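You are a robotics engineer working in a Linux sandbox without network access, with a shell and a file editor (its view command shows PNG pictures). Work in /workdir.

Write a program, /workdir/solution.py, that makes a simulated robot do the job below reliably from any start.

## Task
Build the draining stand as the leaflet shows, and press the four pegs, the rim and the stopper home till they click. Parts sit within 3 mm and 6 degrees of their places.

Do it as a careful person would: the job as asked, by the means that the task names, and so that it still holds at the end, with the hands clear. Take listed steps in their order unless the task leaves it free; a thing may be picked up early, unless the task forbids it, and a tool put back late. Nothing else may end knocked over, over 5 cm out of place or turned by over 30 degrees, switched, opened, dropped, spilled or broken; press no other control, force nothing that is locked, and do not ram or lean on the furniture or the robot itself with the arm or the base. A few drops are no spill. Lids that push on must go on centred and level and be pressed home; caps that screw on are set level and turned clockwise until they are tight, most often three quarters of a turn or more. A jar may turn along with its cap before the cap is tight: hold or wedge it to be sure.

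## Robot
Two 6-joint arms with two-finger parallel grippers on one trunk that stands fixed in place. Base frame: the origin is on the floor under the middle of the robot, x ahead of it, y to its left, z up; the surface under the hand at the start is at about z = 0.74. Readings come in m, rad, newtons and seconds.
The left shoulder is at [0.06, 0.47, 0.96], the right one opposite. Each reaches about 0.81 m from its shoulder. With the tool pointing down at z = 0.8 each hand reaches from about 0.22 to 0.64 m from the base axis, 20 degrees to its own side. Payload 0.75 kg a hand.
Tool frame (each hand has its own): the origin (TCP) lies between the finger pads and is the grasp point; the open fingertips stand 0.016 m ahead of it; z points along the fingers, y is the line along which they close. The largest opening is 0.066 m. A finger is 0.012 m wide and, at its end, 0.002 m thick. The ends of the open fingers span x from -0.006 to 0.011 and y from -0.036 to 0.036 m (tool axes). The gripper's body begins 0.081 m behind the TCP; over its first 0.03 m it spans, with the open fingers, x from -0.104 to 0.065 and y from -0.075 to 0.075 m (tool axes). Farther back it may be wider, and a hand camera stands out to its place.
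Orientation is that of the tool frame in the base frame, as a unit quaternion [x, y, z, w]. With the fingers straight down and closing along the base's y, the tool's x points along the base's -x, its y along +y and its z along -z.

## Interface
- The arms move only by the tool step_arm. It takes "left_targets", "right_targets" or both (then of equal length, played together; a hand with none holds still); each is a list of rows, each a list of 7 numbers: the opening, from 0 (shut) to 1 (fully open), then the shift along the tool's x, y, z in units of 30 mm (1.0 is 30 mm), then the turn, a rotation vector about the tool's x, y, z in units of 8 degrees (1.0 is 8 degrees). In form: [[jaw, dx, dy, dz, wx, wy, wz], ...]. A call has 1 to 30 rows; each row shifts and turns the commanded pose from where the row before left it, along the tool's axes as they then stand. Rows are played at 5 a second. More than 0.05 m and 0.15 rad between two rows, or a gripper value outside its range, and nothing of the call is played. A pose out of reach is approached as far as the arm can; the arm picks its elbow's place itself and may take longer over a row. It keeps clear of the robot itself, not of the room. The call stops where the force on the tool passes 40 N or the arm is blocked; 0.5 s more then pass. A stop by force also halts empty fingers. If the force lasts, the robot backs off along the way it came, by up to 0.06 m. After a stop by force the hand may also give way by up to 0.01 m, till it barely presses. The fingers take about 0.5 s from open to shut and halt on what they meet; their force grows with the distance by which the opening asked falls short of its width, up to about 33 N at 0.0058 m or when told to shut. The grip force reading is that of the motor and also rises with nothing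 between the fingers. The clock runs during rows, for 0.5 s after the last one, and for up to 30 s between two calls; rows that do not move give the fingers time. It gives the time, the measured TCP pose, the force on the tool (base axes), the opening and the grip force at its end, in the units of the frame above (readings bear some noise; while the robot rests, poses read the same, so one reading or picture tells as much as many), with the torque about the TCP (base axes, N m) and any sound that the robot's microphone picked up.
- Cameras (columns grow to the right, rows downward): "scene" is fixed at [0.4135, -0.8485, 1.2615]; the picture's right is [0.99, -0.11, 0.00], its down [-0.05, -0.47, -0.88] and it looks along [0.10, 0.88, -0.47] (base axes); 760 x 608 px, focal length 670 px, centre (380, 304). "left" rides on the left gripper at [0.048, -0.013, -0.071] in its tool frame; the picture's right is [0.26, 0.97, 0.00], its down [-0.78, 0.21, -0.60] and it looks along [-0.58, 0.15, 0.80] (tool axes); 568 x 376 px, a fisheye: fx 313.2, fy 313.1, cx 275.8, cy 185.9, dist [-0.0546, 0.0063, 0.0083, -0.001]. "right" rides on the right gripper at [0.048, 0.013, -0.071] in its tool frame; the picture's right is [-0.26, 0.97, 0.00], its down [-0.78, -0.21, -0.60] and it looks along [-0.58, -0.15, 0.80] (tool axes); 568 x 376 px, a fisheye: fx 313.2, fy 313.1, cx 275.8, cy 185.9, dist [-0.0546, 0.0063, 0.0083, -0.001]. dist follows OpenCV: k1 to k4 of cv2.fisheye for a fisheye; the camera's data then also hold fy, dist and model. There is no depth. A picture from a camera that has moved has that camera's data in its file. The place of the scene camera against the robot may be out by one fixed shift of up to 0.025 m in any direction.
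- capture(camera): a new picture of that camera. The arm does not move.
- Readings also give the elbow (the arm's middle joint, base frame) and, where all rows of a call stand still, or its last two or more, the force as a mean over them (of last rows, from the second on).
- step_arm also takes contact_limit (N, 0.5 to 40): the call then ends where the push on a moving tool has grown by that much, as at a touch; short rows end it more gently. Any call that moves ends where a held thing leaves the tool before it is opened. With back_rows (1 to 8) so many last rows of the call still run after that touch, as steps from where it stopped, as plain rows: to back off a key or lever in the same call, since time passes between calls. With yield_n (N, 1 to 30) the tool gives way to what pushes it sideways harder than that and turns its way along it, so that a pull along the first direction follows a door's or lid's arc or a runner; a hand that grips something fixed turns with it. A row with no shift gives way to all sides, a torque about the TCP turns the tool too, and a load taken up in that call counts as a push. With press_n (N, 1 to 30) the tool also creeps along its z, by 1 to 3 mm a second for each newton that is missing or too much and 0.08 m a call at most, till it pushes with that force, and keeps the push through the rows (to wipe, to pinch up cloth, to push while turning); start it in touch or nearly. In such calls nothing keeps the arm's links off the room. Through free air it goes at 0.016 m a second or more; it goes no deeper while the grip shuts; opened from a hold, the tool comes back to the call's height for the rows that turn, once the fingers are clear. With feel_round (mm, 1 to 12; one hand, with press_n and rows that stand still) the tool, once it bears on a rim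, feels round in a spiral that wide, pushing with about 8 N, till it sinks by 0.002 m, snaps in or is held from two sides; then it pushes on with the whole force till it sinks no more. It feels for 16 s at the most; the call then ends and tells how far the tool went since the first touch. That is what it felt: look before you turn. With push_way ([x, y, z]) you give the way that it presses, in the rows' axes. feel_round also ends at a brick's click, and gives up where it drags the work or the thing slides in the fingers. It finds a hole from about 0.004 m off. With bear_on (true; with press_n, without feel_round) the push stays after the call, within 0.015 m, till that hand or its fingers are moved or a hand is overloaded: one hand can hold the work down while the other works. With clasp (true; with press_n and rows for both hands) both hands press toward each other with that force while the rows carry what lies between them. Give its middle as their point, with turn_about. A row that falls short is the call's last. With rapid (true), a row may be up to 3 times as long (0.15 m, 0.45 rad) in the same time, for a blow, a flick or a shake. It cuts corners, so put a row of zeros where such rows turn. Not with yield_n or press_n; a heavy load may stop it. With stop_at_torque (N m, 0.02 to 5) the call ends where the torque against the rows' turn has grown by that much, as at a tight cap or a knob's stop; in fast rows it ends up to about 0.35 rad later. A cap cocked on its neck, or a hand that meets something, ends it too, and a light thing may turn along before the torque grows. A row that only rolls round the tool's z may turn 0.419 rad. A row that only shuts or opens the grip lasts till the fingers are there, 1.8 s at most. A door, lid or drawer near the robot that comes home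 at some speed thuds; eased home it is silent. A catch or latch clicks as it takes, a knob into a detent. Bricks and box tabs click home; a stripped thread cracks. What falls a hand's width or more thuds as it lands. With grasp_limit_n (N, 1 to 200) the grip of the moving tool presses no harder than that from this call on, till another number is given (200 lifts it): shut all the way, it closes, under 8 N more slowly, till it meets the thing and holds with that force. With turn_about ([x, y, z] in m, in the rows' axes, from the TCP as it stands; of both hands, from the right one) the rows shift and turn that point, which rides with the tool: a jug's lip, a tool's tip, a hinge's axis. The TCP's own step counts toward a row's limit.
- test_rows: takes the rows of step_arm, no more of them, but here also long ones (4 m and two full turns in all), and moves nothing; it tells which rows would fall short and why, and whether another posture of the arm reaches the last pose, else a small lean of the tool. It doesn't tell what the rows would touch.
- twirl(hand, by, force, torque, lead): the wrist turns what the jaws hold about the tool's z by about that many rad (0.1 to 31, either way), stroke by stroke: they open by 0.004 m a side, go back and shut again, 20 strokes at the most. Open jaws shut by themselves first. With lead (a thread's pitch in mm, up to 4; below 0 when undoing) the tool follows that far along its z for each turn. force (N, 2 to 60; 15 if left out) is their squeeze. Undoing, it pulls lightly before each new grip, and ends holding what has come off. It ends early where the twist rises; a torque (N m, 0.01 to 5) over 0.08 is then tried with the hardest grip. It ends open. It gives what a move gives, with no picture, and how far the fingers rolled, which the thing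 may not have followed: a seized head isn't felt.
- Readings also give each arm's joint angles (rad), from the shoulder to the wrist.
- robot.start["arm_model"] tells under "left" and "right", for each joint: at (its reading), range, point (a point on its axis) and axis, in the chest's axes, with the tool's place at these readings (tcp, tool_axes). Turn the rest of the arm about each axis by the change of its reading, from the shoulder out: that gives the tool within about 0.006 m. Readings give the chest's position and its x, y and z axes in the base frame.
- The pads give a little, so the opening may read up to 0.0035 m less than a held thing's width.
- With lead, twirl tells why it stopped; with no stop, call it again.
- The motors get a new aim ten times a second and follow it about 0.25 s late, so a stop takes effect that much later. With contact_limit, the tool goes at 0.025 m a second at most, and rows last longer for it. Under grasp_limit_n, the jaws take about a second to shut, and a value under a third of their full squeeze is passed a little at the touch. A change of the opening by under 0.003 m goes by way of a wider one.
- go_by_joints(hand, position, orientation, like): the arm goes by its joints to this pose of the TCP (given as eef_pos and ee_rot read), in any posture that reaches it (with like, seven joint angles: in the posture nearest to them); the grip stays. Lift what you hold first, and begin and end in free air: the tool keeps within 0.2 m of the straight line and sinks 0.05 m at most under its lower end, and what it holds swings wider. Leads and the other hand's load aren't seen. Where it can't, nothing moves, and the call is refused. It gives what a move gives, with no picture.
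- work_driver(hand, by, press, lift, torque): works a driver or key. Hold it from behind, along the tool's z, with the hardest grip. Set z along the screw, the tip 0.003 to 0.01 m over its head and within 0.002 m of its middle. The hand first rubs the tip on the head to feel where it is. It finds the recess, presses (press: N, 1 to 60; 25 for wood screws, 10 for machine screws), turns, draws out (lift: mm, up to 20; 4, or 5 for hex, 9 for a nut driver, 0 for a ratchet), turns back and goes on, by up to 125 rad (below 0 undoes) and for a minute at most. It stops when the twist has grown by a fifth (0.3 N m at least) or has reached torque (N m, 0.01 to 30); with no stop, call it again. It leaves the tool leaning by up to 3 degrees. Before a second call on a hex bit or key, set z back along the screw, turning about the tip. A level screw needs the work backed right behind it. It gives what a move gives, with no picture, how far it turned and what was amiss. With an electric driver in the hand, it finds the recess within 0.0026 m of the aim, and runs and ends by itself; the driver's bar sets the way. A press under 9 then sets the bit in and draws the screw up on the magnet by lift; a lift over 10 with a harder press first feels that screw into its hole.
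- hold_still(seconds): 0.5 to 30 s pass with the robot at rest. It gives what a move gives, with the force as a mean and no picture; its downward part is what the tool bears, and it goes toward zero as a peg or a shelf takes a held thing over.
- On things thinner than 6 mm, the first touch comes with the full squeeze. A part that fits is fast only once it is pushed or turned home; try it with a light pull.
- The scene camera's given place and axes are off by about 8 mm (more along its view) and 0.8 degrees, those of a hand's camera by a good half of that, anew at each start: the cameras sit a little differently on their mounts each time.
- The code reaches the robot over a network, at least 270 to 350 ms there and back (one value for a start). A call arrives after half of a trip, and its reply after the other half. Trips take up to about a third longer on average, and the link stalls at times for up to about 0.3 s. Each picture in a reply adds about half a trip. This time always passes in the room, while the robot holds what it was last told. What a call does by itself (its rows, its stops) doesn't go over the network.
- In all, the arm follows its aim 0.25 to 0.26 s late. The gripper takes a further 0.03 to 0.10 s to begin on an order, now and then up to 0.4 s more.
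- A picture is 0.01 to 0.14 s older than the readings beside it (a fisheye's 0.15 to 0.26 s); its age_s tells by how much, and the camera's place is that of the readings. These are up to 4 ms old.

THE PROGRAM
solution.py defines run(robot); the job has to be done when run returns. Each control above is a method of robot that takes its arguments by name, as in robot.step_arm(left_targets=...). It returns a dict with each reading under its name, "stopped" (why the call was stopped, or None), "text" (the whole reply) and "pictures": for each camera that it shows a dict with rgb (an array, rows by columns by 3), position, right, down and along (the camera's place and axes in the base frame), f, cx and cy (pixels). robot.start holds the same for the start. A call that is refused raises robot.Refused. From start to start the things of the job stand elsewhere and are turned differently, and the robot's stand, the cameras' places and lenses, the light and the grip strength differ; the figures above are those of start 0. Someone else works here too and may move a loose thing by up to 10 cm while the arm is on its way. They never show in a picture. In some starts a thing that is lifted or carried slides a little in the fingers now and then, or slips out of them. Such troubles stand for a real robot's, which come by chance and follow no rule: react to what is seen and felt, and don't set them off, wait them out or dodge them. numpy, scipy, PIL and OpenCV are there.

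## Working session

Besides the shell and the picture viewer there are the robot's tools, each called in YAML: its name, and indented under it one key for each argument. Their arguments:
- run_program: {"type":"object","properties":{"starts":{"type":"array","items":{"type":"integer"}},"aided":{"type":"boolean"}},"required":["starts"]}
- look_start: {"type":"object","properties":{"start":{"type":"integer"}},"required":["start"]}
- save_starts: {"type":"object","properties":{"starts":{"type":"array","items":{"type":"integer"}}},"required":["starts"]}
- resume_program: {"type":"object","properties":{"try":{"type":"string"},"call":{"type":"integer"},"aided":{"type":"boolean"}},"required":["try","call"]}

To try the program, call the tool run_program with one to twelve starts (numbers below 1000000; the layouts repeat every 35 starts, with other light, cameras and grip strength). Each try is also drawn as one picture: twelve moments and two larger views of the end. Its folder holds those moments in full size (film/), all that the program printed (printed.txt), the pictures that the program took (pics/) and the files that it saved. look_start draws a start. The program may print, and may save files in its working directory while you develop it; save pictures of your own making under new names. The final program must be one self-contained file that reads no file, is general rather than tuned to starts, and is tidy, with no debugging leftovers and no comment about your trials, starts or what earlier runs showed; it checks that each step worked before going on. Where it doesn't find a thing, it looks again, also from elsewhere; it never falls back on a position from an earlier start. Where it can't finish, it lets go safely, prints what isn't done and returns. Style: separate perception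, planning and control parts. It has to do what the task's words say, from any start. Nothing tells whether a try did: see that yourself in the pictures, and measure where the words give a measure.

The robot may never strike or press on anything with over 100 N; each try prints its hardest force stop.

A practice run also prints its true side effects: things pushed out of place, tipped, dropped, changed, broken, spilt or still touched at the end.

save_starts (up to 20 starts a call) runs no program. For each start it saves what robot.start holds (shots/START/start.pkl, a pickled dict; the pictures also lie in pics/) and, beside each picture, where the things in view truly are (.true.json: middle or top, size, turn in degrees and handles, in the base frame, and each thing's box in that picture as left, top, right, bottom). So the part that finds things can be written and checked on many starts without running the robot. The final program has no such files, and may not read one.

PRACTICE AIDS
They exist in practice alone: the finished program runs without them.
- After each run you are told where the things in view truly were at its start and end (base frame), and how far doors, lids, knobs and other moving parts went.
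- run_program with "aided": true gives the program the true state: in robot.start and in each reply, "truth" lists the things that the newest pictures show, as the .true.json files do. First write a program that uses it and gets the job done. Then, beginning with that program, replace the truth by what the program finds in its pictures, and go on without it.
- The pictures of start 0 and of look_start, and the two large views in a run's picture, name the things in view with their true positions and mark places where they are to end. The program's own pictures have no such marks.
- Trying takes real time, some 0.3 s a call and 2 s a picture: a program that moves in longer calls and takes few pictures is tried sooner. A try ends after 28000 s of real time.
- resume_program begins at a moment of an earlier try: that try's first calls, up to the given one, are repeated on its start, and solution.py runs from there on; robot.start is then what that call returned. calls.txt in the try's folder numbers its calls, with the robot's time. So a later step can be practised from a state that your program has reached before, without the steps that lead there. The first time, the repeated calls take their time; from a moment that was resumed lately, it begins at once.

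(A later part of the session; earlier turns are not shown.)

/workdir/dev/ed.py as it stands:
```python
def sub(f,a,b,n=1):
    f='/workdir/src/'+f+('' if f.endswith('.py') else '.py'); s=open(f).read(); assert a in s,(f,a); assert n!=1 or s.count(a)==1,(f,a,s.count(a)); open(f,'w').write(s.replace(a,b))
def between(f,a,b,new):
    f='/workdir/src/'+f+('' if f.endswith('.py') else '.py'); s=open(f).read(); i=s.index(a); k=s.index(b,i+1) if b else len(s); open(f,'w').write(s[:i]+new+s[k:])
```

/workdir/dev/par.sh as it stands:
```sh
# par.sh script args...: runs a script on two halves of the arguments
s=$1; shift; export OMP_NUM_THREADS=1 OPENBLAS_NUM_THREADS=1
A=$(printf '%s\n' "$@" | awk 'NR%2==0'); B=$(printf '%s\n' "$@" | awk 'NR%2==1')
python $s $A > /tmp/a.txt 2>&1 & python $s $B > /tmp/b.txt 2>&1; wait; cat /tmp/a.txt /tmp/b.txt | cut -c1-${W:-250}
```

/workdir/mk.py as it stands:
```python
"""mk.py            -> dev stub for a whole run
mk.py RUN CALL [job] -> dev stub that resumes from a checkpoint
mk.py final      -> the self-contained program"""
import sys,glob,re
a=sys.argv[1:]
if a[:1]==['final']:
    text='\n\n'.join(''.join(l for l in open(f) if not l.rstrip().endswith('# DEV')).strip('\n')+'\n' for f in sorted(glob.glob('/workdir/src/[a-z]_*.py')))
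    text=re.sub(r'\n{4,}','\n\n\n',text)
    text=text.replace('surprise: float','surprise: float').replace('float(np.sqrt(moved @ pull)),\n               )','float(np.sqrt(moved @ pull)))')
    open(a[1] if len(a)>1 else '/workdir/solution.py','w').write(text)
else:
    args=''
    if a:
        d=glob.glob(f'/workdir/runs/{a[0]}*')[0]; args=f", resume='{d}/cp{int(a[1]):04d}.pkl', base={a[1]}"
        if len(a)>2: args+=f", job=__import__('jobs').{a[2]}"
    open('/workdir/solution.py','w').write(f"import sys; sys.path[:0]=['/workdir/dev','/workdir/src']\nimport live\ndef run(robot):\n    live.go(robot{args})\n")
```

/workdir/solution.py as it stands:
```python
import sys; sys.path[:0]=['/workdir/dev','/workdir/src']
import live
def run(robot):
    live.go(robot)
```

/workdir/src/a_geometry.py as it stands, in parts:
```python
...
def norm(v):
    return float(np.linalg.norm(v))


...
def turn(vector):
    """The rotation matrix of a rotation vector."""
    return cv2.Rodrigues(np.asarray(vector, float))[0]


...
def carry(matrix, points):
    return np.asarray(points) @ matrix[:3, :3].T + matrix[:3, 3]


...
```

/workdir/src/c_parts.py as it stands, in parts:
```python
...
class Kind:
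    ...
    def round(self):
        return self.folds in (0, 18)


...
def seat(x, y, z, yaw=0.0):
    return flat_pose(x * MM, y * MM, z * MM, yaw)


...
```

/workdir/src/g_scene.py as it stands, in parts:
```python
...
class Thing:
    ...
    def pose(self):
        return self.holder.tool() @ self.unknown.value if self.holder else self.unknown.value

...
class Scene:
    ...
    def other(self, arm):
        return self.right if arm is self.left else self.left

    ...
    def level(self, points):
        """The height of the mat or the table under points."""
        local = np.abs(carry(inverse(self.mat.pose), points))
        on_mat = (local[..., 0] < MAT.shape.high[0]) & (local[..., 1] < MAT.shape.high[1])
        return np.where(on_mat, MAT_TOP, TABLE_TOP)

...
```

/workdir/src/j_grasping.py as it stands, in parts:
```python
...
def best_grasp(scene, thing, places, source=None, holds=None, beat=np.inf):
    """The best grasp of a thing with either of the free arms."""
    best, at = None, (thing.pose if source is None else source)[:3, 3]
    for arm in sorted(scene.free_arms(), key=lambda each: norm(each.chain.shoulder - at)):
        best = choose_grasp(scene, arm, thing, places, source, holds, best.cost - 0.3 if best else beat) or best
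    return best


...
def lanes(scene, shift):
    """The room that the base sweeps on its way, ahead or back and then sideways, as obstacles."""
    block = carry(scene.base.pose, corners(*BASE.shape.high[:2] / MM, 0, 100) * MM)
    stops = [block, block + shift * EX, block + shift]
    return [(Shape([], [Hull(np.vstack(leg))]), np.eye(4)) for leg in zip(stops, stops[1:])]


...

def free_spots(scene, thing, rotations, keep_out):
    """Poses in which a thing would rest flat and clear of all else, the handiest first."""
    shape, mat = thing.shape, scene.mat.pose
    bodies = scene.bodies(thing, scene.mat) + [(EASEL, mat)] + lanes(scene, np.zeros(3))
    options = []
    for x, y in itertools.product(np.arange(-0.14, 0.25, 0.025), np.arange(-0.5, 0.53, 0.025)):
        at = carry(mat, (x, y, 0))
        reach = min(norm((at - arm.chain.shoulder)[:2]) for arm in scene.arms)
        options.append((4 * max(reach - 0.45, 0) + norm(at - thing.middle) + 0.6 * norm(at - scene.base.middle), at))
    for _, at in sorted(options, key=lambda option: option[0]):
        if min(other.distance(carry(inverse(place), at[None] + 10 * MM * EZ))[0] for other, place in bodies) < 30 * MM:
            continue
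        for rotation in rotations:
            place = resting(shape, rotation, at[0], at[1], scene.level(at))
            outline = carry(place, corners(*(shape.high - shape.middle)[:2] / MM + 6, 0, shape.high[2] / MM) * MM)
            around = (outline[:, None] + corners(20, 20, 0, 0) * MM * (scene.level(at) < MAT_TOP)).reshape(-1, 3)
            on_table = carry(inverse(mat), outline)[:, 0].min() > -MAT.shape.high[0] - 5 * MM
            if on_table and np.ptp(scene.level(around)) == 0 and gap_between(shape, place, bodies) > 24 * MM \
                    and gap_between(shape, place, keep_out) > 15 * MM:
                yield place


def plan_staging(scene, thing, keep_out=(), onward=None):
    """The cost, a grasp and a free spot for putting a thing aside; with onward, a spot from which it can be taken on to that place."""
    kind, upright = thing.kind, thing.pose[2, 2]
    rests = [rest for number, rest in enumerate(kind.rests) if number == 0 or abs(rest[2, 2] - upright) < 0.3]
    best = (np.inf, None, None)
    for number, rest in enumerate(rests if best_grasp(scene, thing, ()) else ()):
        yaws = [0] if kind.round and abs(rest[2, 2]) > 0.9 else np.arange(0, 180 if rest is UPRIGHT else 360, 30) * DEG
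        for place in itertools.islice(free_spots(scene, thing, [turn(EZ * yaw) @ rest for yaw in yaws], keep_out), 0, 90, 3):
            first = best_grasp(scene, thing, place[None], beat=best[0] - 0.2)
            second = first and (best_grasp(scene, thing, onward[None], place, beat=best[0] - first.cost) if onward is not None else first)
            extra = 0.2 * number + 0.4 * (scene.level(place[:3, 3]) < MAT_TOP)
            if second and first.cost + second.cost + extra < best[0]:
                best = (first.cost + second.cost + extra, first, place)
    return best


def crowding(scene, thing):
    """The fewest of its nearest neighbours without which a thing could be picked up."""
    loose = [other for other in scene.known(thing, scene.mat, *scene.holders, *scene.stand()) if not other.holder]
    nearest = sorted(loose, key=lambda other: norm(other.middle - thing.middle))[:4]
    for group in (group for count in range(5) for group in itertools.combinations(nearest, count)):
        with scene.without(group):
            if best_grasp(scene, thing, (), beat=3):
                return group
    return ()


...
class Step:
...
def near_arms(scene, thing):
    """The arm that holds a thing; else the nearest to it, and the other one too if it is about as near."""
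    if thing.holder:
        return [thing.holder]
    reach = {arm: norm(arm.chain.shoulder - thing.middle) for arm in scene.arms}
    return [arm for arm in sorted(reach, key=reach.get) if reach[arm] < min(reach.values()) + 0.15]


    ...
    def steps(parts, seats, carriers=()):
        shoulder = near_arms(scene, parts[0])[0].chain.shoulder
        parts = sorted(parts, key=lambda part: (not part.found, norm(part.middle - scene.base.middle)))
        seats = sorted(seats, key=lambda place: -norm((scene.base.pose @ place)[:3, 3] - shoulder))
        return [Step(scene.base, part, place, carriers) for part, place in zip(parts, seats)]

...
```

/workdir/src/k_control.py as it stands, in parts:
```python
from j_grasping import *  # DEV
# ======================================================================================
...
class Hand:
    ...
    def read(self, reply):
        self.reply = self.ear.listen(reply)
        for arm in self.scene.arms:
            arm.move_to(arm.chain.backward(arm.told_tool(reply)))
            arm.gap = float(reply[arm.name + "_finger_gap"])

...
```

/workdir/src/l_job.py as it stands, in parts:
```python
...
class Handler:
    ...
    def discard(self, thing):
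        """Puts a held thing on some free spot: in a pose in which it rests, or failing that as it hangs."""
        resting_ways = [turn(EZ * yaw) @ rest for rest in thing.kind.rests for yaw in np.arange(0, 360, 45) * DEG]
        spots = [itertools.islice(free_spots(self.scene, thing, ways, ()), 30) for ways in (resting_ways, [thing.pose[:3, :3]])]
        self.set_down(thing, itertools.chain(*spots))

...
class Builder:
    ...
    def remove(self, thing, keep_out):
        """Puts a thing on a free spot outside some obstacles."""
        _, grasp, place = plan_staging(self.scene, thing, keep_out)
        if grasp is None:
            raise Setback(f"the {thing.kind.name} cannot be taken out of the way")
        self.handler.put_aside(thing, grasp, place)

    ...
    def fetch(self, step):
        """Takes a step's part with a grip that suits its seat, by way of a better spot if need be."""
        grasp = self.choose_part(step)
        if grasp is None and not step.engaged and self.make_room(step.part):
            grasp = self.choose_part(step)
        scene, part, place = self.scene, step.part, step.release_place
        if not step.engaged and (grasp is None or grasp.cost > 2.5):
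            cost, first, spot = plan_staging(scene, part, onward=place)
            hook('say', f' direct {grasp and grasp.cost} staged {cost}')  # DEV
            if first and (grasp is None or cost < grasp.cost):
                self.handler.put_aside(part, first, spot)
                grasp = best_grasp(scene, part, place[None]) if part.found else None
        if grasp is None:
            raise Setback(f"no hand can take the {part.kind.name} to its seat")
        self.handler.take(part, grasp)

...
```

```bash
cd /workdir/dev; python - <<'E'
from ed import *
between('j_grasping','def free_spots(','    for _, at in sorted(options','''def free_spots(scene, thing, rotations, keep_out, user):
    """Poses in which a thing would rest flat and clear of all else; first those that are handy for an arm that is to use it."""
    shape, mat = thing.shape, scene.mat.pose
    bodies = scene.bodies(thing, scene.mat) + [(EASEL, mat)] + lanes(scene, np.zeros(3))
    bringer, options = user if user in near_arms(scene, thing) else scene.other(user), []
    for x, y in itertools.product(np.arange(-0.14, 0.25, 0.025), np.arange(-0.5, 0.53, 0.025)):
        at = carry(mat, (x, y, 0))
        stretch = [max(norm((at - arm.chain.shoulder)[:2]) - 0.48, 0) for arm in (bringer, user)]
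        options.append((np.dot((3, 2), stretch) + 0.6 * norm(at - thing.middle) + 0.6 * norm(at - scene.base.middle), at))
''')
between('j_grasping','def plan_staging','def crowding','''def plan_staging(scene, thing, seat, keep_out=(), straight_on=False):
    """The cost, a grasp and a free spot for putting a thing aside; if it is to go straight on to its seat, the cost is that of both moves."""
    kind, user = thing.kind, min(scene.arms, key=lambda arm: norm(arm.chain.shoulder - seat[:3, 3]))
    rests = [rest for number, rest in enumerate(kind.rests) if number == 0 or abs(rest[2, 2] - thing.pose[2, 2]) < 0.3]
    best, least = (np.inf, None, None), best_grasp(scene, thing, ())
    for number, rest in enumerate(rests if least else ()):
        yaws = [0] if kind.round and abs(rest[2, 2]) > 0.9 else np.arange(0, 180 if rest is UPRIGHT else 360, 30) * DEG
        for place in itertools.islice(free_spots(scene, thing, [turn(EZ * yaw) @ rest for yaw in yaws], keep_out, user), 0, 150, 5):
            if best[0] < least.cost + 0.3:
                break
            cost = 0.2 * number + 0.4 * (scene.level(place[:3, 3]) < MAT_TOP)
            first = best_grasp(scene, thing, place[None], beat=best[0] - cost - 0.2)
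            if first and straight_on:
                second = best_grasp(scene, thing, seat[None], place, beat=best[0] - cost - first.cost)
                cost += second.cost if second else np.inf
            if first and cost + first.cost < best[0]:
                best = (cost + first.cost, first, place)
    return best


''')
sub('l_job','plan_staging(self.scene, thing, keep_out)','plan_staging(self.scene, thing, next(step.place for step in self.steps() if step.part is thing), keep_out)')
sub('l_job','plan_staging(scene, part, onward=place)','plan_staging(scene, part, place, straight_on=True)')
sub('l_job','free_spots(self.scene, thing, ways, ())','free_spots(self.scene, thing, ways, (), thing.holder)')
E
W=420 bash par.sh t7.py 009_start29 012_start99 009_start34 009_start20 009_start7 009_start15 009_start24 009_start33
```

```text
start99 63s <peg b l0.0 to 449,260> <stopp r0.0 to 344,-189> [-115,0 r0.6] rai l0.7 <rail l1.7 to 349,261> rai l0.3 hoo l2.4 hoo l2.4 hoo l1.6 hoo l0.7 hoo l0.3 hoo l0.1 <stopp r0.0 to 418,-314> [-0,-130 l1.6] gri r0.4 sle r0.0 rim r0.0 sto r0.3 <peg b l0.0 to 373,136> peg r2.9 peg r0.2 peg r0.1 peg r0.0 peg r0.0
start20 11s <peg b l0.1 to 446,333> <rail l0.0 to 396,333> [-98,0 l0.2] rai l0.1 rai l0.0 hoo l0.4 hoo l0.2 hoo l0.1 hoo l0.0 hoo l0.0 hoo l0.0 gri r0.7 sle r0.2 rim r0.2 sto r0.1 peg l0.0 peg r1.1 peg r0.6 peg r0.3 peg r0.2
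start15 27s <peg b l0.0 to 490,562> [-99,0 l0.2] rai l0.2 rai l0.0 hoo l0.3 hoo l0.2 hoo l0.1 hoo l0.0 hoo l0.0 hoo l0.0 gri r1.4 sle r0.8 rim r0.8 sto r1.0 [-0,-130 r0.6] peg l0.0 peg r0.8 peg r0.7 peg r0.4 peg r0.4
start33 12s <peg b l0.1 to 436,282> <rail l0.0 to 361,283> [-99,0 l0.4] rai l0.3 rai l1.5 hoo l0.9 hoo l0.5 hoo l0.2 hoo l0.1 hoo l0.1 hoo l0.0 gri r0.7 sle r0.7 rim r0.0 sto r0.0 peg l0.0 peg r0.5 peg r0.2 peg r0.1 peg r0.0
start29 81s <peg b l0.0 to 447,287> <stopp r0.0 to 343,-187> [-115,0 r0.6] rai l0.7 rai l2.3 hoo l2.4 hoo l2.6 hoo l1.6 hoo l0.7 hoo l0.3 hoo l0.1 <stopp r0.0 to 418,-313> [-0,-130 l1.6] gri r0.4 sle r0.0 rim r0.0 sto r0.6 <peg b l0.0 to 371,138> peg r2.8 peg r0.2 peg r0.1 peg r0.0 peg r0.0
start34 38s <peg b r0.0 to 542,-435> [-98,0 l0.4] rai l0.4 rai l0.1 hoo l0.9 hoo l0.5 hoo l0.3 hoo l0.2 hoo l0.1 hoo l0.0 <peg r1.5 to 399,-160> gri r1.0 sle r1.4 rim r0.0 sto r0.0 peg r0.2 peg r0.6 peg r0.3 peg r0.2 peg r1.5
start7 53s <peg b l0.2 to 493,460> <rail l0.5 to 392,286> [-99,0 l0.7] rai l1.4 rai l0.3 hoo l1.6 hoo l1.0 hoo l0.6 hoo l0.4 hoo l0.2 hoo l0.1 gri r0.6 sle r0.1 rim r0.2 <stopp r1.4 to 495,-270> sto r1.0 peg l0.0 peg r0.8 peg r0.4 peg r0.2 peg r0.2
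start24 17s <peg b l0.0 to 438,513> <stopp r0.0 to 363,-163> [-98,0 l0.4] rai l0.4 rai l0.1 hoo l1.0 hoo l0.5 hoo l0.3 hoo l0.1 hoo l0.0 hoo l0.0 gri r1.7 sle r1.1 rim r0.0 sto r0.0 peg l0.0 peg r0.6 peg r0.3 peg r0.1 peg r0.0
```

```bash
cd /workdir/dev; python - <<'E'
from ed import *
sub('j_grasping','''            cost = 0.2 * number + 0.4 * (scene.level(place[:3, 3]) < MAT_TOP)
''','''            cost = 0.2 * number + 0.4 * (scene.level(place[:3, 3]) < MAT_TOP) + 3 * max(norm(place[:3, 3] - user.chain.shoulder) - 0.6, 0)
''')
E
W=420 bash par.sh t7.py 009_start29 012_start99 009_start34 009_start7; cd ..; python mk.py
```

```text
start99 56s <peg b r0.1 to 466,-465> <stopp r0.0 to 344,-189> [-115,0 r0.6] rai l0.7 <rail l1.7 to 349,261> rai l0.3 hoo l2.4 hoo l2.4 hoo l1.6 hoo l0.7 hoo l0.3 hoo l0.1 <stopp r0.0 to 418,-314> [-0,-130 l1.6] gri r0.4 sle r0.0 rim r0.0 sto r0.3 peg r0.0 peg r0.2 peg r0.1 peg r0.0 peg r0.0
start7 48s <peg b l0.2 to 493,460> <rail l0.5 to 392,286> [-99,0 l0.7] rai l1.4 rai l0.3 hoo l1.6 hoo l1.0 hoo l0.6 hoo l0.4 hoo l0.2 hoo l0.1 gri r0.6 sle r0.1 rim r0.2 <stopp r1.4 to 495,-270> sto r1.0 peg l0.0 peg r0.8 peg r0.4 peg r0.2 peg r0.2
start29 60s <peg b r0.1 to 467,-463> <stopp r0.0 to 343,-187> [-115,0 r0.6] rai l0.7 rai l2.3 hoo l2.4 hoo l2.6 hoo l1.6 hoo l0.7 hoo l0.3 hoo l0.1 <stopp r0.0 to 418,-313> [-0,-130 l1.6] gri r0.4 sle r0.0 rim r0.0 sto r0.6 peg r0.0 peg r0.2 peg r0.1 peg r0.0 peg r0.0
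start34 35s <peg b l0.2 to 494,515> [-98,0 l0.4] rai l0.4 rai l0.1 hoo l0.9 hoo l0.5 hoo l0.3 hoo l0.2 hoo l0.1 hoo l0.0 <peg r1.5 to 399,-160> gri r1.0 sle r1.4 rim r0.0 sto r0.0 peg l0.0 peg r0.6 peg r0.3 peg r0.2 peg r1.5
```

run_program:
  starts: [69,64,52,77]

```text
start 69: the program ran to its end; ended at 2737 s after 1141 calls; force stops 6, the hardest at 57 N; side effects: dr cup on the floor; picture: runs/013_start69/film.png
truly, at the start (base frame, m): draining base middle [0.525, 0.015, 0.763], turned -90.0 degrees; plate rail middle [0.334, 0.291, 0.761], turned 81.0 degrees; plate rail middle [0.446, 0.378, 0.761], turned 84.0 degrees; peg bar middle [0.359, -0.052, 0.762], turned -102.0 degrees; plate hoop middle [0.55, 0.385, 0.802], turned -90.0 degrees; plate hoop middle [0.55, 0.349, 0.802], turned -90.0 degrees; plate hoop middle [0.55, 0.313, 0.802], turned -90.0 degrees; plate hoop middle [0.55, 0.277, 0.802], turned -90.0 degrees; plate hoop middle [0.55, 0.241, 0.802], turned -90.0 degrees; plate hoop middle [0.55, 0.205, 0.802], turned -90.0 degrees; drain grid middle [0.668, -0.313, 0.744], turned -114.0 degrees; cutlery sleeve middle [0.317, -0.442, 0.768], turned 175.0 degrees; glass peg middle [0.585, -0.197, 0.806], turned -90.0 degrees; glass peg middle [0.585, -0.242, 0.806], turned -90.0 degrees; glass peg middle [0.585, -0.287, 0.806], turned -90.0 degrees; glass peg middle [0.585, -0.332, 0.806], turned -90.0 degrees
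truly, at the end (base frame, m): draining base middle [0.433, 0.019, 0.763], turned -89.0 degrees; plate rail middle [0.505, 0.054, 0.769], turned 91.0 degrees; plate rail middle [0.435, 0.053, 0.769], turned -89.0 degrees; peg bar middle [0.491, 0.512, 0.75], turned 150.0 degrees; plate hoop middle [0.547, 0.258, 0.78], turned 40.0 degrees; plate hoop middle [0.468, 0.124, 0.806], turned -89.0 degrees; plate hoop middle [0.47, 0.068, 0.806], turned -89.0 degrees; plate hoop middle [0.47, 0.04, 0.806], turned -89.0 degrees; plate hoop middle [0.47, 0.012, 0.806], turned -89.0 degrees; plate hoop middle [0.471, -0.016, 0.806], turned -89.0 degrees; drain grid middle [0.479, -0.085, 0.764], turned -68.0 degrees; glass peg middle [0.585, -0.197, 0.806], turned -90.0 degrees; glass peg middle [0.585, -0.242, 0.806], turned -90.0 degrees; glass peg middle [0.585, -0.287, 0.806], turned -90.0 degrees; glass peg middle [0.443, -0.181, 0.759], turned 61.0 degrees; sleeve rim middle [0.458, -0.274, 0.76], turned 25.0 degrees
Setback: the rail slipped out of the fingers.
Setback: the rail lies otherwise than it seemed.
Setback: the hoop slipped out of the fingers.
Setback: the left arm was stopped in row 15 (left hand): the force on the tool passed its limit at 46 N (the readings are from after the stop); the commanded pose is now the measured one.
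Setback: the hoop cannot be found.
Setback: the sleeve slipped out of the fingers.
Setback: the sleeve cannot be found.
Setback: the left arm was stopped in row 9 (left hand): the force on the tool passed its limit at 45 N (the readings are from after the stop); the commanded pose is now the measured one.
Setback: the left arm was stopped in row 17 (left hand): the force on the tool passed its limit at 40 N (the readings are from after the stop); the commanded pose is now the measured one.
Setback: the sleeve cannot be found.
Setback: the sleeve cannot be found.
Setback: the sleeve cannot be found.
Setback: the left arm was stopped in row 9 (left hand): the force on the tool passed its limit at 42 N (the readings are from after the stop); the commanded pose is now the measured one.
Setback: the left arm was stopped in row 18 (left hand): the force on the tool passed its limit at 40 N (the readings are from after the stop); the commanded pose is now the measured one.
Setback: the sleeve cannot be found.
Setback: the left arm was stopped in row 14 (left hand): the force on the tool passed its limit at 57 N (the readings are from after the stop); the commanded pose is now the measured one.
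Setback: the sleeve cannot be found.
Not done: sleeve, rim, stopper, peg bar, peg, peg, peg, peg

start 64: the program ran to its end; ended at 1772 s after 748 calls; force stops 6, the hardest at 46 N; side effects: dr hoop block tipped; picture: runs/013_start64/film.png
truly, at the start (base frame, m): draining base middle [0.541, -0.003, 0.763], turned 96.0 degrees; plate rail middle [0.368, 0.337, 0.761], turned -85.0 degrees; plate rail middle [0.603, 0.456, 0.749], turned -12.0 degrees; peg bar middle [0.37, 0.015, 0.762], turned -90.0 degrees; plate hoop middle [0.55, 0.385, 0.802], turned -90.0 degrees; plate hoop middle [0.55, 0.349, 0.802], turned -90.0 degrees; plate hoop middle [0.55, 0.313, 0.802], turned -90.0 degrees; plate hoop middle [0.55, 0.277, 0.802], turned -90.0 degrees; plate hoop middle [0.55, 0.241, 0.802], turned -90.0 degrees; plate hoop middle [0.55, 0.205, 0.802], turned -90.0 degrees; drain grid middle [0.51, -0.399, 0.751], turned 8.0 degrees; cutlery sleeve middle [0.49, -0.32, 0.794], turned -90.0 degrees; glass peg middle [0.585, -0.197, 0.806], turned -90.0 degrees; glass peg middle [0.585, -0.242, 0.806], turned -90.0 degrees; glass peg middle [0.585, -0.287, 0.806], turned -90.0 degrees; glass peg middle [0.585, -0.332, 0.806], turned -90.0 degrees
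truly, at the end (base frame, m): draining base middle [0.433, -0.01, 0.763], turned 94.0 degrees; plate rail middle [0.433, -0.044, 0.769], turned -86.0 degrees; plate rail middle [0.363, -0.049, 0.769], turned -86.0 degrees; peg bar middle [0.464, -0.462, 0.75], turned 0.0 degrees; plate hoop middle [0.695, 0.072, 0.762], turned 180.0 degrees; plate hoop middle [0.653, 0.116, 0.789], turned 145.0 degrees; plate hoop middle [0.624, 0.138, 0.792], turned 146.0 degrees; plate hoop middle [0.595, 0.159, 0.792], turned 145.0 degrees; plate hoop middle [0.537, 0.2, 0.792], turned 146.0 degrees; drain grid middle [0.51, -0.4, 0.751], turned 8.0 degrees; cutlery sleeve middle [0.49, -0.32, 0.794], turned -90.0 degrees; glass peg middle [0.585, -0.243, 0.806], turned -90.0 degrees; glass peg middle [0.585, -0.288, 0.806], turned -90.0 degrees; glass peg middle [0.585, -0.333, 0.806], turned -90.0 degrees; sleeve rim middle [0.337, -0.346, 0.76], turned -78.0 degrees; outlet stopper middle [0.339, -0.187, 0.762], turned -58.0 degrees
Setback: the left arm was stopped in row 6 (left hand): the force on the tool passed its limit at 40 N (the readings are from after the stop); the commanded pose is now the measured one.
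Setback: the hoop slipped out of the fingers.
Setback: the hoop cannot be found.
Setback: the hoop cannot be found.
Setback: the hoop cannot be found.
Setback: the hoop cannot be found.
Setback: the left arm was stopped in row 16 (left hand): the force on the tool passed its limit at 40 N (the readings are from after the stop); the commanded pose is now the measured one.
Setback: the left arm was stopped in row 14 (left hand): the force on the tool passed its limit at 40 N (the readings are from after the stop); the commanded pose is now the measured one.
Setback: the hoop cannot be found.
Setback: the left arm was stopped in row 13 (left hand): the force on the tool passed its limit at 46 N (the readings are from after the stop); the commanded pose is now the measured one.
Setback: the left arm was stopped in row 19 (left hand): the force on the tool passed its limit at 44 N (the readings are from after the stop); the commanded pose is now the measured one.
Setback: the left arm was stopped in row 16 (left hand): the force on the tool passed its limit at 46 N (the readings are from after the stop); the commanded pose is now the measured one.
Not done: hoop, hoop, hoop, hoop, hoop, hoop, grid, sleeve, rim, stopper, peg bar, peg, peg, peg, peg

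start 52: the program ran to its end; ended at 1038 s after 423 calls; force stops 0; side effects: none; picture: runs/013_start52/film.png
truly, at the start (base frame, m): draining base middle [0.519, 0.008, 0.763], turned -89.0 degrees; plate rail middle [0.356, 0.271, 0.761], turned -89.0 degrees; plate rail middle [0.411, 0.272, 0.761], turned -89.0 degrees; peg bar middle [0.364, 0.006, 0.762], turned -89.0 degrees; plate hoop middle [0.54, 0.378, 0.802], turned -89.0 degrees; plate hoop middle [0.541, 0.342, 0.802], turned -89.0 degrees; plate hoop middle [0.541, 0.306, 0.802], turned -89.0 degrees; plate hoop middle [0.541, 0.27, 0.802], turned -89.0 degrees; plate hoop middle [0.542, 0.234, 0.802], turned -89.0 degrees; plate hoop middle [0.542, 0.198, 0.802], turned -89.0 degrees; drain grid middle [0.76, -0.293, 0.744], turned 61.0 degrees; cutlery sleeve middle [0.487, -0.357, 0.794], turned -134.0 degrees; glass peg middle [0.581, -0.204, 0.806], turned -89.0 degrees; glass peg middle [0.582, -0.249, 0.806], turned -89.0 degrees; glass peg middle [0.582, -0.294, 0.806], turned -89.0 degrees; glass peg middle [0.583, -0.339, 0.806], turned -89.0 degrees
truly, at the end (base frame, m): draining base middle [0.425, 0.013, 0.763], turned -89.0 degrees; plate rail middle [0.426, 0.048, 0.769], turned 92.0 degrees; plate rail middle [0.496, 0.049, 0.769], turned -89.0 degrees; peg bar middle [0.362, 0.045, 0.77], turned 91.0 degrees; plate hoop middle [0.459, 0.119, 0.806], turned -88.0 degrees; plate hoop middle [0.46, 0.091, 0.806], turned 92.0 degrees; plate hoop middle [0.461, 0.063, 0.806], turned -88.0 degrees; plate hoop middle [0.462, 0.035, 0.806], turned -88.0 degrees; plate hoop middle [0.462, 0.007, 0.806], turned -88.0 degrees; plate hoop middle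 [0.463, -0.022, 0.806], turned -88.0 degrees; cutlery sleeve middle [0.473, -0.09, 0.802], turned -13.0 degrees; glass peg middle [0.361, 0.111, 0.814], turned -105.0 degrees; glass peg middle [0.362, 0.067, 0.814], turned -105.0 degrees; glass peg middle [0.363, 0.024, 0.814], turned -77.0 degrees; glass peg middle [0.364, -0.02, 0.814], turned -43.0 degrees; sleeve rim middle [0.473, -0.09, 0.846], turned 168.0 degrees
The stand is built.

start 77: the program ran to its end; ended at 1218 s after 551 calls; force stops 0; side effects: none; picture: runs/013_start77/film.png
truly, at the start (base frame, m): draining base middle [0.575, 0.015, 0.763], turned -90.0 degrees; plate rail middle [0.362, 0.193, 0.758], turned -95.0 degrees; plate rail middle [0.461, 0.303, 0.761], turned 83.0 degrees; peg bar middle [0.388, -0.043, 0.762], turned -83.0 degrees; plate hoop middle [0.6, 0.385, 0.802], turned -90.0 degrees; plate hoop middle [0.6, 0.349, 0.802], turned -90.0 degrees; plate hoop middle [0.6, 0.313, 0.802], turned -90.0 degrees; plate hoop middle [0.6, 0.277, 0.802], turned -90.0 degrees; plate hoop middle [0.6, 0.241, 0.802], turned -90.0 degrees; plate hoop middle [0.6, 0.205, 0.802], turned -90.0 degrees; drain grid middle [0.434, -0.228, 0.756], turned -41.0 degrees; cutlery sleeve middle [0.594, -0.419, 0.788], turned 105.0 degrees; glass peg middle [0.635, -0.197, 0.806], turned -90.0 degrees; glass peg middle [0.635, -0.242, 0.806], turned -90.0 degrees; glass peg middle [0.635, -0.287, 0.806], turned -90.0 degrees; glass peg middle [0.635, -0.332, 0.806], turned -90.0 degrees
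truly, at the end (base frame, m): draining base middle [0.484, 0.022, 0.763], turned -88.0 degrees; plate rail middle [0.555, 0.058, 0.769], turned -89.0 degrees; plate rail middle [0.485, 0.056, 0.769], turned 91.0 degrees; peg bar middle [0.49, 0.466, 0.75], turned -179.0 degrees; plate hoop middle [0.518, 0.127, 0.806], turned -89.0 degrees; plate hoop middle [0.518, 0.099, 0.806], turned -89.0 degrees; plate hoop middle [0.519, 0.071, 0.806], turned -88.0 degrees; plate hoop middle [0.52, 0.043, 0.806], turned -89.0 degrees; plate hoop middle [0.521, 0.015, 0.806], turned -88.0 degrees; plate hoop middle [0.521, -0.013, 0.806], turned -88.0 degrees; cutlery sleeve middle [0.531, -0.081, 0.802], turned -149.0 degrees; glass peg middle [0.635, -0.197, 0.806], turned -90.0 degrees; glass peg middle [0.635, -0.242, 0.806], turned -90.0 degrees; glass peg middle [0.635, -0.287, 0.806], turned -90.0 degrees; glass peg middle [0.635, -0.332, 0.806], turned -90.0 degrees; sleeve rim middle [0.531, -0.081, 0.846], turned 76.0 degrees
Setback: the stopper does not enter its seat.
Setback: the stopper does not enter its seat.
Setback: the stopper does not enter its seat.
Setback: the stopper does not enter its seat.
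Setback: the stopper does not enter its seat.
Setback: the stopper does not enter its seat.
Setback: the stopper does not enter its seat.
Setback: the stopper does not enter its seat.
Setback: the stopper does not enter its seat.
Setback: the stopper does not enter its seat.
Setback: the stopper does not enter its seat.
Setback: the stopper does not enter its seat.
Not done: stopper, peg bar, peg, peg, peg, peg
```

```bash
cd /workdir/runs/013_start69; grep -v settle say.txt | cut -c1-150 | awk 'NR<=150' | grep -v "aligned\|watch\|found"
```

```text
34 stock 0.73 cast [ 0.05 -0.04] [ 0.04 -0.02]
34 == checkpoint rail real 120 cpu 31
34 base shift [-97.79   0.     0.  ]
34  aside peg bar to [495.45 514.13 740.  ] yaw 150
34  grip peg bar left cost 0.2 (0, 0, 11.0) lean 20 gap 45
39    gripped 27.3 of 28
41    held 0.96 gap 27.3
49  grip base left cost 0.4 (0, -97.5, 12.5) lean 10 gap 21
55    gripped 3.7 of 4
60    hauled [436.53  20.09 752.18] -89.5
60  grip rail left cost 0.8 (0, 0, 10.0) lean 20 gap 39
66    gripped 21.3 of 22
68    held 0.89 gap 21.3
72    over ['base', 'rail']: miss 1.17 h 27.9 tilt 0.2 l0.82 r0.78 F [ 8.8 -6.9  0.2] gap 21.3
76    pecked: miss 1.17 h 8.7 tilt 0.2  F [-3.7  2.5  0.4] gap 21.3
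77    press 3: miss 0.96 h 1.0 tilt 0.4  F [ 5.1 -2.8 15. ] gap 21.3
81    left True False rel [-34.33  72.46   7.16]: miss 0.75 h 0.5 tilt 0.3 l0.82 r0.93 
81 == checkpoint rail real 266 cpu 56
81  grip rail left cost 0.1 (0, 0, 10.0) lean 10 gap 39
87    gripped 21.3 of 22
89    held 0.94 gap 21.3
91 SETBACK the rail slipped out of the fingers
100  grip rail left cost 2.2 (42, 0, 10.0) lean 20 gap 39
102    MOVED rail [ 1.76  7.4   6.96 -5.83 -0.73  2.53] 8 0.05 -> 92 0.78
102 SETBACK the rail lies otherwise than it seemed
102  grip rail left cost 2.0 (0, 0, 16.5) lean 14 gap 31
108    gripped 21.4 of 22
110    held 0.94 gap 21.4
116    over ['base', 'rail']: miss 0.98 h 29.2 tilt 0.3 l0.94 r0.93 F [-6.4  5.3 -0.4] gap 21.4
119    pecked: miss 0.33 h 7.3 tilt 0.1  F [ 1.6 -0.8  1.2] gap 21.4
120    press 3: miss 0.88 h 0.3 tilt 0.1  F [-9.4  6.6 11. ] gap 21.4
124    left True False rel [-34.55   2.57   7.28]: miss 0.92 h 0.6 tilt 0.4 l0.88 r0.95 
124 == checkpoint hoop real 360 cpu 64
124  grip hoop left cost 0.9 (0, 0, 86) lean 40 gap 25
130    gripped 6.7 of 8
132    held 0.81 gap 6.7
137    over ['base', 'hoop']: miss 2.31 h 33.1 tilt 0.2 l0.76 r0.96 F [ 3.7 -5.5  1.3] gap 6.7
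141    pecked: miss 0.46 h 10.1 tilt 0.1  F [-0.7  1.9  0.5] gap 6.7
142    press 3: miss 0.87 h 0.3 tilt 0.0  F [ 0.  -0.4 11.3] gap 6.7
146    left True False rel [35.91 37.74  8.04]: miss 0.58 h 0.7 tilt 0.3 l0.81 r0.95 
146 == checkpoint hoop real 405 cpu 67
146  grip hoop left cost 0.5 (0, 0, 86) lean 30 gap 25
151    gripped 6.7 of 8
153    held 0.84 gap 6.7
158    over ['base', 'hoop']: miss 2.25 h 30.0 tilt 0.2 l0.70 r0.93 F [ 4.  -6.1  1. ] gap 6.7
162    pecked: miss 0.68 h 9.3 tilt 0.2  F [-0.5  0.5 -0.6] gap 6.7
163    press 3: miss 0.11 h 0.3 tilt 0.1  F [-5.3  6.9 10.3] gap 6.7
167    left True False rel [ 8.66 38.22  7.45]: miss 1.47 h 0.5 tilt 1.3 l1.00 r0.95 
167 == checkpoint hoop real 452 cpu 70
167  grip hoop left cost 0.3 (0, 0, 86) lean 20 gap 25
173    gripped 6.6 of 8
175    held 0.77 gap 6.6
179    over ['base', 'hoop']: miss 2.52 h 35.9 tilt 0.1 l0.71 r0.87 F [-9.7 11.4 -2. ] gap 6.6
183    pecked: miss 0.59 h 9.9 tilt 0.3  F [-2.6  2.1 -0.9] gap 6.6
184    press 3: miss 1.72 h -0.5 tilt 0.1  F [  6.7 -10.3  14.6] gap 6.6
188    left True False rel [-21.37  37.86   7.25]: miss 1.55 h 0.1 tilt 0.7 l0.77 r0.88 
188 == checkpoint hoop real 503 cpu 75
188  grip hoop left cost 0.2 (0, 0, 86) lean 20 gap 25
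193    gripped 6.8 of 8
195    held 0.76 gap 6.8
198    over ['base', 'hoop']: miss 2.34 h 35.2 tilt 0.6 l0.72 r0.96 F [-6.2  9.2 -1.4] gap 6.8
200    pecked: miss 0.64 h 9.1 tilt 0.0  F [ 6.9 -8.1  1.2] gap 6.8
201    press 3: miss 1.09 h 0.3 tilt 0.3  F [ 2.5 -3.5 12.8] gap 6.8
205    left True False rel [-49.58  37.05   7.32]: miss 1.52 h 0.0 tilt 0.7 l0.82 r0.91 
205 == checkpoint hoop real 542 cpu 80
205  grip hoop left cost 0.1 (0, 0, 86) lean 10 gap 25
210    gripped 6.5 of 8
212    held 0.85 gap 6.5
216    over ['base', 'hoop']: miss 2.39 h 32.9 tilt 0.4 l0.83 r0.96 F [-4.3  5.  -0.8] gap 6.5
218    pecked: miss 0.60 h 11.1 tilt 0.1  F [-4.8  4.6 -0.5] gap 6.5
219    press 3: miss 1.40 h -1.0 tilt 0.2  F [ 3.  -3.3 11.7] gap 6.5
223    left True False rel [-76.97  36.32   6.73]: miss 1.00 h -0.7 tilt 0.2 l0.83 r0.95 
223 == checkpoint hoop real 577 cpu 83
223  grip hoop left cost 0.0 (0, 0, 86) lean 0 gap 25
229    gripped 6.8 of 8
231    held 0.90 gap 6.8
232 SETBACK the hoop slipped out of the fingers
292 SETBACK the left arm was stopped in row 15 (left hand): the force on the tool passed its limit at 46 N (the readings are from after the stop); the
378  grip hoop left cost 0.1 (0, 0, 86) lean 11 gap 25
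386    gripped 6.6 of 8
388    held 1.00 gap 6.6
392    over ['base', 'hoop']: miss 2.42 h 33.8 tilt 1.1 l1.00 r0.98 F [ 9.3 -9.  -0.5] gap 6.6
396    pecked: miss 1.07 h 9.5 tilt 0.1  F [1.5 0.1 0.5] gap 6.6
397    press 3: miss 0.69 h -0.4 tilt 0.1  F [-0.3  0.8 12.6] gap 6.6
401    left True False rel [-104.86   36.37    7.38]: miss 0.45 h 0.2 tilt 0.5 l0.84 r0.96 
401 == checkpoint grid real 870 cpu 108
401 base shift [-0.  0.  0.]
401  aside peg to [ 399.33 -160.    758.9 ] yaw 60
401  grip peg right cost 1.5 (0, 0, 91) lean 60 gap 31
406    gripped 12.5 of 13.8
408    held 0.18 gap 12.5
417  grip grid right cost 1.0 (0, 0, 7.3) lean 19 gap 66
424    gripped 47.6 of 49
426    held 0.74 gap 47.6
430    over ['base', 'grid']: miss 1.00 h 30.2 tilt 0.1 l0.52 r0.71 F [-5.5 -5.5 -0.2] gap 47.6
434    pecked: miss 1.34 h 11.2 tilt 0.2  F [-2.7 -1.6  3.9] gap 47.6
439    pecked: miss 0.27 h 8.4 tilt 0.2  F [-0.5 -1.4  1.4] gap 47.6
443    left True False rel [104.06  45.22   6.45]: miss 0.45 h -0.4 tilt 0.5 l0.75 r0.76 
443 == checkpoint sleeve real 975 cpu 124
443  grip sleeve right cost 1.1 (0, 0, 72) lean 45 gap 66
449    gripped 55.8 of 57
451    held 0.56 gap 55.8
453    heard thud, thud, thud
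453 SETBACK the sleeve slipped out of the fingers
588 SETBACK the left arm was stopped in row 9 (left hand): the force on the tool passed its limit at 45 N (the readings are from after the stop); the 
614 SETBACK the left arm was stopped in row 17 (left hand): the force on the tool passed its limit at 40 N (the readings are from after the stop); the
```

View /workdir/runs/013_start69/film.png

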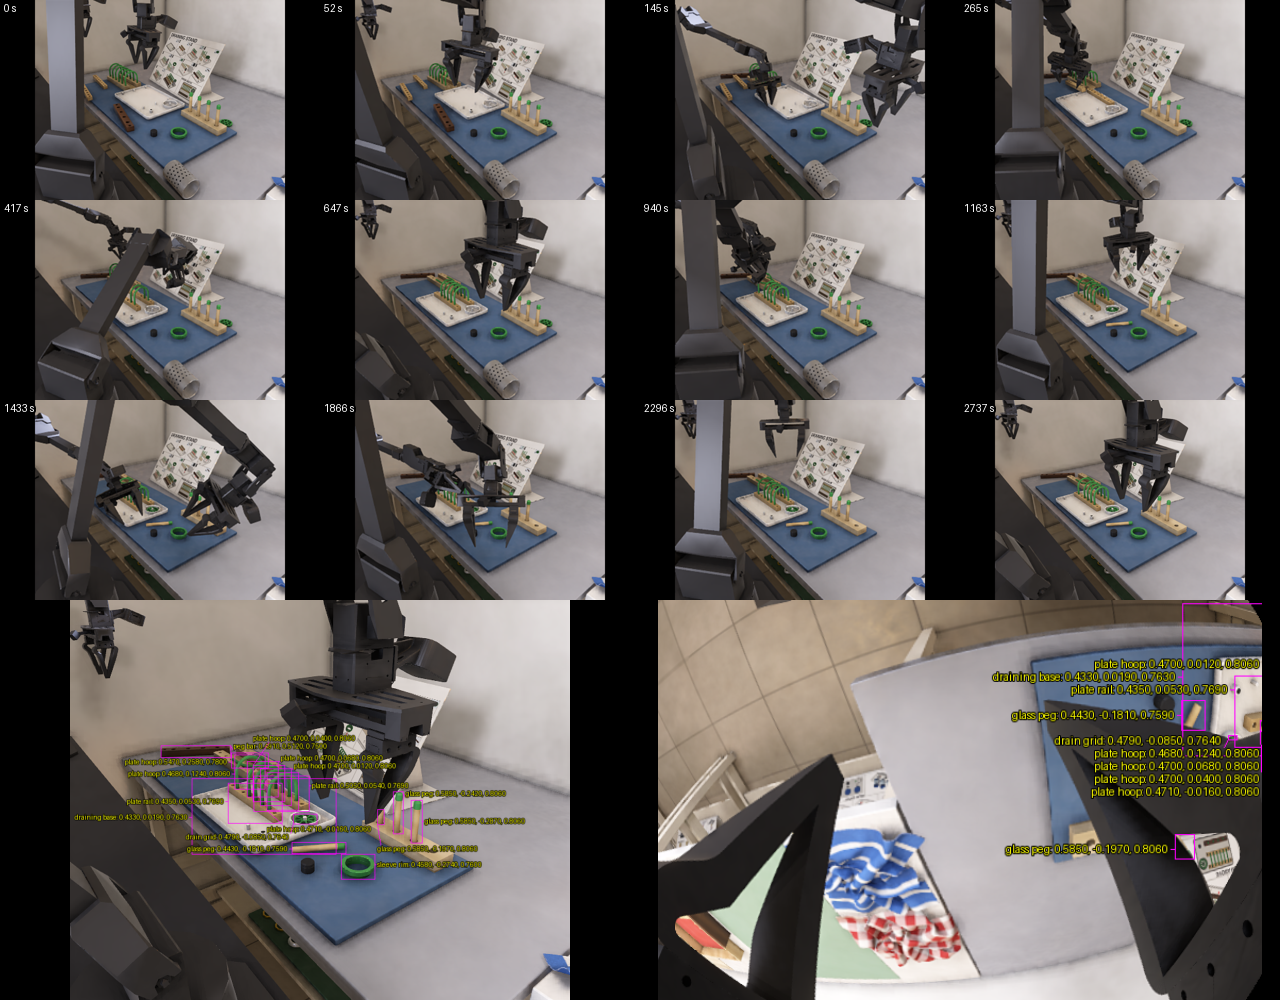

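```bash
cd /workdir/dev; cat > lg.py <<'E'
"""lg.py RUN 89-91,232: what the log holds at some calls"""
from live import *
d=glob.glob(f'/workdir/runs/{sys.argv[1]}*')[0]; log=rec.read(d+'/log.pkl'); base=int(os.environ.get('B',0))
for part in sys.argv[2].split(','):
    a,b=(part.split('-')*2)[:2] if '-' in part else (part,part)
    for n in range(int(a),int(b)+1):
        nm,kw,r=log[n-base]
        if nm!='step_arm': print(n,nm,kw.get('camera'),r.get('heard','')); continue
        s='left' if 'left_targets' in kw else 'right'
        print(n,s,len(kw[s+'_targets']),'rows t',round(r['time_s'],1),'pos',np.array(r[s+'_eef_pos'])*1e3,'gap',round(r[s+'_finger_gap']*1e3,1),'grip',r[s+'_grasp_force'],'F',r[s+'_contact_force'],'J',np.array(r[s+'_joint angles'])[[0,1,3,4,5,6]],r.get('heard',''),(r['stopped'] or '')[:90])
E
python lg.py 013_start69 87-91,229-232,449-453,291-292,587-588,613-614 | cut -c1-290; grep -v settle ../runs/013_start69/say.txt | awk '$1>=91 && $1<=100 || $1>=232 && $1<=380' | cut -c1-150
```

```text
87 left 2 rows t 218.5 pos [446.3 377.7 774.8] gap 21.3 grip 32.8 F [5.8, -0.8, 0.8] J [ 0.14  0.51  1.9   0.28  0.77 -1.7 ]  
88 left 7 rows t 220.7 pos [444.6 378.1 808.1] gap 21.3 grip 33.1 F [4.1, -0.9, -3.1] J [ 0.14  0.43  1.89  0.26  0.86 -1.67]  
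89 capture left 
90 right 25 rows t 227.2 pos [ 270.9 -465.8 1020.4] gap 66.3 grip 0.0 F [7.7, 0.2, 1.0] J [ 0.07 -0.49  2.17 -0.05  1.46 -0.04]  
91 left 19 rows t 230.5 pos [465.7 136.5 847.9] gap 0.2 grip 26.1 F [14.4, -10.6, -2.9] J [ 0.63  0.69  1.24  0.15  1.18 -0.97]  stopped in row 12 (left hand): the held thing left the tool; the commanded pose is now the
229 left 2 rows t 536.1 pos [554.2 387.  853.3] gap 6.8 grip 33.5 F [4.1, -0.7, -0.2] J [0.16 0.65 1.29 0.02 1.24 0.19]  
230 left 7 rows t 538.3 pos [554.7 387.  887.7] gap 6.8 grip 33.0 F [4.0, -0.2, -2.8] J [0.16 0.61 1.24 0.02 1.33 0.19]  
231 capture left 
232 left 16 rows t 540.9 pos [544.2 281.4 905.8] gap 0.0 grip 25.6 F [12.2, -4.5, 2.4] J [0.36 0.68 1.07 0.02 1.45 0.41]  stopped in row 6 (left hand): the held thing left the tool; the commanded pose is now the 
449 right 2 rows t 1078.0 pos [ 303.9 -475.4  770.7] gap 55.8 grip 32.9 F [-3.2, 2.7, 0.8] J [-0.56  0.46  2.4   0.91  0.92  0.07]  
450 right 7 rows t 1080.2 pos [ 304.7 -475.7  803.7] gap 55.8 grip 32.6 F [5.7, -4.8, -9.0] J [-0.56  0.34  2.41  0.85  0.99  0.2 ]  
451 capture right 
452 left 20 rows t 1085.7 pos [ 267.1  457.4 1022.9] gap 65.9 grip 0.1 F [5.2, -0.9, 0.5] J [ 0.04 -0.47  2.15  0.02  1.51  0.07]  
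453 right 30 rows t 1088.2 pos [ 312.5 -473.7  888.9] gap 0.0 grip 25.4 F [8.7, -3.1, -4.2] J [-0.45  0.05  2.29  0.6   1.23  0.58] thud, thud, thud stopped in row 8 (right hand): the held thing left the tool; the commanded pose is now the
291 capture left 
292 left 19 rows t 678.3 pos [346.  546.7 998. ] gap 65.8 grip 0.0 F [7.5, 1.9, 4.8] J [-0.38 -0.14  1.95  0.18  1.41 -1.72]  stopped in row 15 (left hand): the force on the tool passed its limit at 46 N (the reading
587 capture left 
588 left 14 rows t 1405.0 pos [333.9 550.  998.8] gap 65.9 grip 0.0 F [-0.3, -5.4, -1.0] J [-0.41 -0.17  1.98  0.18  1.42 -1.62]  stopped in row 9 (left hand): the force on the tool passed its limit at 45 N (the readings
613 capture left 
614 left 19 rows t 1470.1 pos [370. 544. 992.] gap 65.9 grip 0.1 F [-1.2, -1.9, -1.7] J [-0.33 -0.06  1.88  0.15  1.4  -1.96]  stopped in row 17 (left hand): the force on the tool passed its limit at 40 N (the reading
91 SETBACK the rail slipped out of the fingers
100    found rail 0.47 [481.63 247.39 761.1 ] T0
100  grip rail left cost 2.2 (42, 0, 10.0) lean 20 gap 39
232 SETBACK the hoop slipped out of the fingers
241    found hoop 0.15 [543.05 278.52 852.21] T0
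276    found hoop 0.07 [543.07 278.51 852.22] T0
292 SETBACK the left arm was stopped in row 15 (left hand): the force on the tool passed its limit at 46 N (the readings are from after the stop); the
301    found hoop 0.02 [543.05 278.5  852.19] T0
336    found hoop 0.02 [543.06 278.49 852.2 ] T0
370    found hoop 0.14 [543.04 278.47 852.19] T0
370 SETBACK the hoop cannot be found
378    found hoop 0.77 [471.68  97.75 804.68] T0
378  grip hoop left cost 0.1 (0, 0, 86) lean 11 gap 25
```

```bash
cd /workdir/dev; grep -v "watch\|found" ../runs/013_start64/say.txt | awk '$1>=108 && $1<=175' | cut -c1-170; echo; grep -v "watch\|found" ../runs/013_start77/say.txt | awk '/checkpoint stopper/{f=1} f' | head -50 | cut -c1-170
```

```text
110  grip rail left cost 0.3 (0, 0, 10.0) lean 20 gap 39
114    settle [-0.78  0.51 -0.55]
115    gripped 21.0 of 22
117    held 0.85 gap 21.0
122    over ['base', 'rail']: miss 2.05 h 26.9 tilt 0.9 r0.95 l0.96 F [ 0.9  0.4 -0.3] gap 21.0
123    settle [-0.12  0.09 -0.68 -0.26  0.08 -0.12]
123    aligned: miss 0.27 h 16.9 tilt 0.1  F [-3.2  4.1  0. ] gap 21.0
124    pecked: miss 0.64 h 7.1 tilt 0.2  F [-1.8  1.7 -0.2] gap 21.0
125    press 3: miss 0.64 h 0.7 tilt 0.1  F [-9.  14.4 11.6] gap 21.0
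129    left True False rel [-33.9   71.64   7.34]: miss 0.34 h 0.7 tilt 0.1 r0.99 l0.99 
129 == checkpoint hoop real 379 cpu 78
129  grip hoop left cost 2.4 (-35, 0, 50) lean 45 gap 25
132    MOVED hoop holder [-0.84 -2.66  0.03  0.   -0.   -0.01] 256 0.66 -> 332 0.86
134 SETBACK the left arm was stopped in row 6 (left hand): the force on the tool passed its limit at 40 N (the readings are from after the stop); the commanded pose is no
135  grip hoop left cost 2.4 (-35, 0, 50) lean 45 gap 25
137    MOVED hoop holder [ 1.1  -0.65  0.05  0.01 -0.   -0.19] 301 0.76 -> 337 0.87
139    settle [0.69 0.27 0.84]
140    gripped 8.2 of 8
142    held 0.83 gap 7.4
143 SETBACK the hoop slipped out of the fingers
144    heard thud

317 == checkpoint stopper real 810 cpu 96
317  direct None staged 2.6371899162580337
317  aside stopper to [ 495.2  -269.43  764.  ] yaw -120
317  grip stopper right cost 1.4 (0, 0, 12) lean 25 gap 33
321    settle [0.39 0.74 0.2 ]
322    gripped 22.8 of 24
324    held 1.00 gap 22.8
331  grip stopper right cost 1.0 (0, 0, 12) lean 45 gap 41
335    settle [0.78 1.68 1.02]
336    settle [-0.35 -1.08 -1.36]
337    gripped 22.6 of 24
339    held 0.71 gap 22.6
345    over ['base', 'stopper']: miss 4.28 h 25.7 tilt 0.1 l0.83 r1.00 F [ 4.9  7.9 -2. ] gap 23.1
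346    settle [-1.93  0.71 -0.73]
347    settle [-1.06  0.26 -0.62]
348    settle [-0.63 -0.62 -1.61]
348    aligned: miss 0.88 h 15.4 tilt 0.1  F [ 1.9  7.2 -1.3] gap 23.1
349    pecked: miss 1.49 h 13.1 tilt 0.6  F [-4.8 -9.2  3.7] gap 23.1
351    settle [ 0.37 -0.79  0.03]
352    settle [-0.15 -1.66  0.67]
353    settle [-0.43 -0.78 -0.69]
353    aligned: miss 0.89 h 16.3 tilt 0.1  F [-4.4 -9.1  2. ] gap 23.1
354    pecked: miss 1.19 h 13.1 tilt 0.6  F [-0.8  0.3  5.7] gap 23.1
356    settle [ 0.43 -0.04 -2.7 ]
357    settle [ 0.23 -0.57 -2.17]
358    settle [-0.52 -1.67 -1.31]
358    aligned: miss 1.75 h 15.7 tilt 0.5  F [-1.8 -3.4 -3.5] gap 23.1
359    pecked: miss 1.51 h 13.3 tilt 0.5  F [1.  4.4 3.9] gap 23.1
360 SETBACK the stopper does not enter its seat
363    over ['base', 'stopper']: miss 0.55 h 31.0 tilt 0.4 l0.92 r1.00 F [ 6.4 11.3 -2.9] gap 23.1
364    settle [0.13 1.15 2.88]
365    settle [-0.45 -0.69 -2.35]
366    settle [-0.45 -0.59 -1.83]
366    aligned: miss 0.74 h 15.2 tilt 0.2  F [ 2.9  4.9 -2.9] gap 23.1
367    pecked: miss 0.53 h 12.7 tilt 0.4  F [ -7.8 -11.4   6.8] gap 23.1
369    settle [0.29 0.53 1.51]
370    settle [ 0.74 -0.32 -0.09]
371    settle [-0.44 -0.01 -0.07]
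371    aligned: miss 0.78 h 16.9 tilt 0.1  F [ 0.6  2.1 -3.3] gap 23.1
372    pecked: miss 0.54 h 13.0 tilt 0.4  F [-4.5 -5.7  5. ] gap 23.1
374    settle [ 1.1   1.4  -0.39]
375    settle [ 0.02 -0.38 -0.89]
375    aligned: miss 0.23 h 16.1 tilt 0.1  F [ 6.7 13.6 -4. ] gap 23.1
376    pecked: miss 1.15 h 13.1 tilt 0.6  F [-1.9 -2.4  6.3] gap 23.1
377 SETBACK the stopper does not enter its seat
382    over ['base', 'stopper']: miss 0.96 h 30.0 tilt 0.4 l0.83 r1.00 F [-0.4 -0.3 -2.7] gap 23.1
383    settle [-0.08 -0.84 -1.89]
384    settle [0.64 0.4  1.88]
385    settle [ 0.22 -0.54 -1.  ]
385    aligned: miss 0.58 h 16.0 tilt 0.1  F [-3.5 -7.  -0.4] gap 23.1
```

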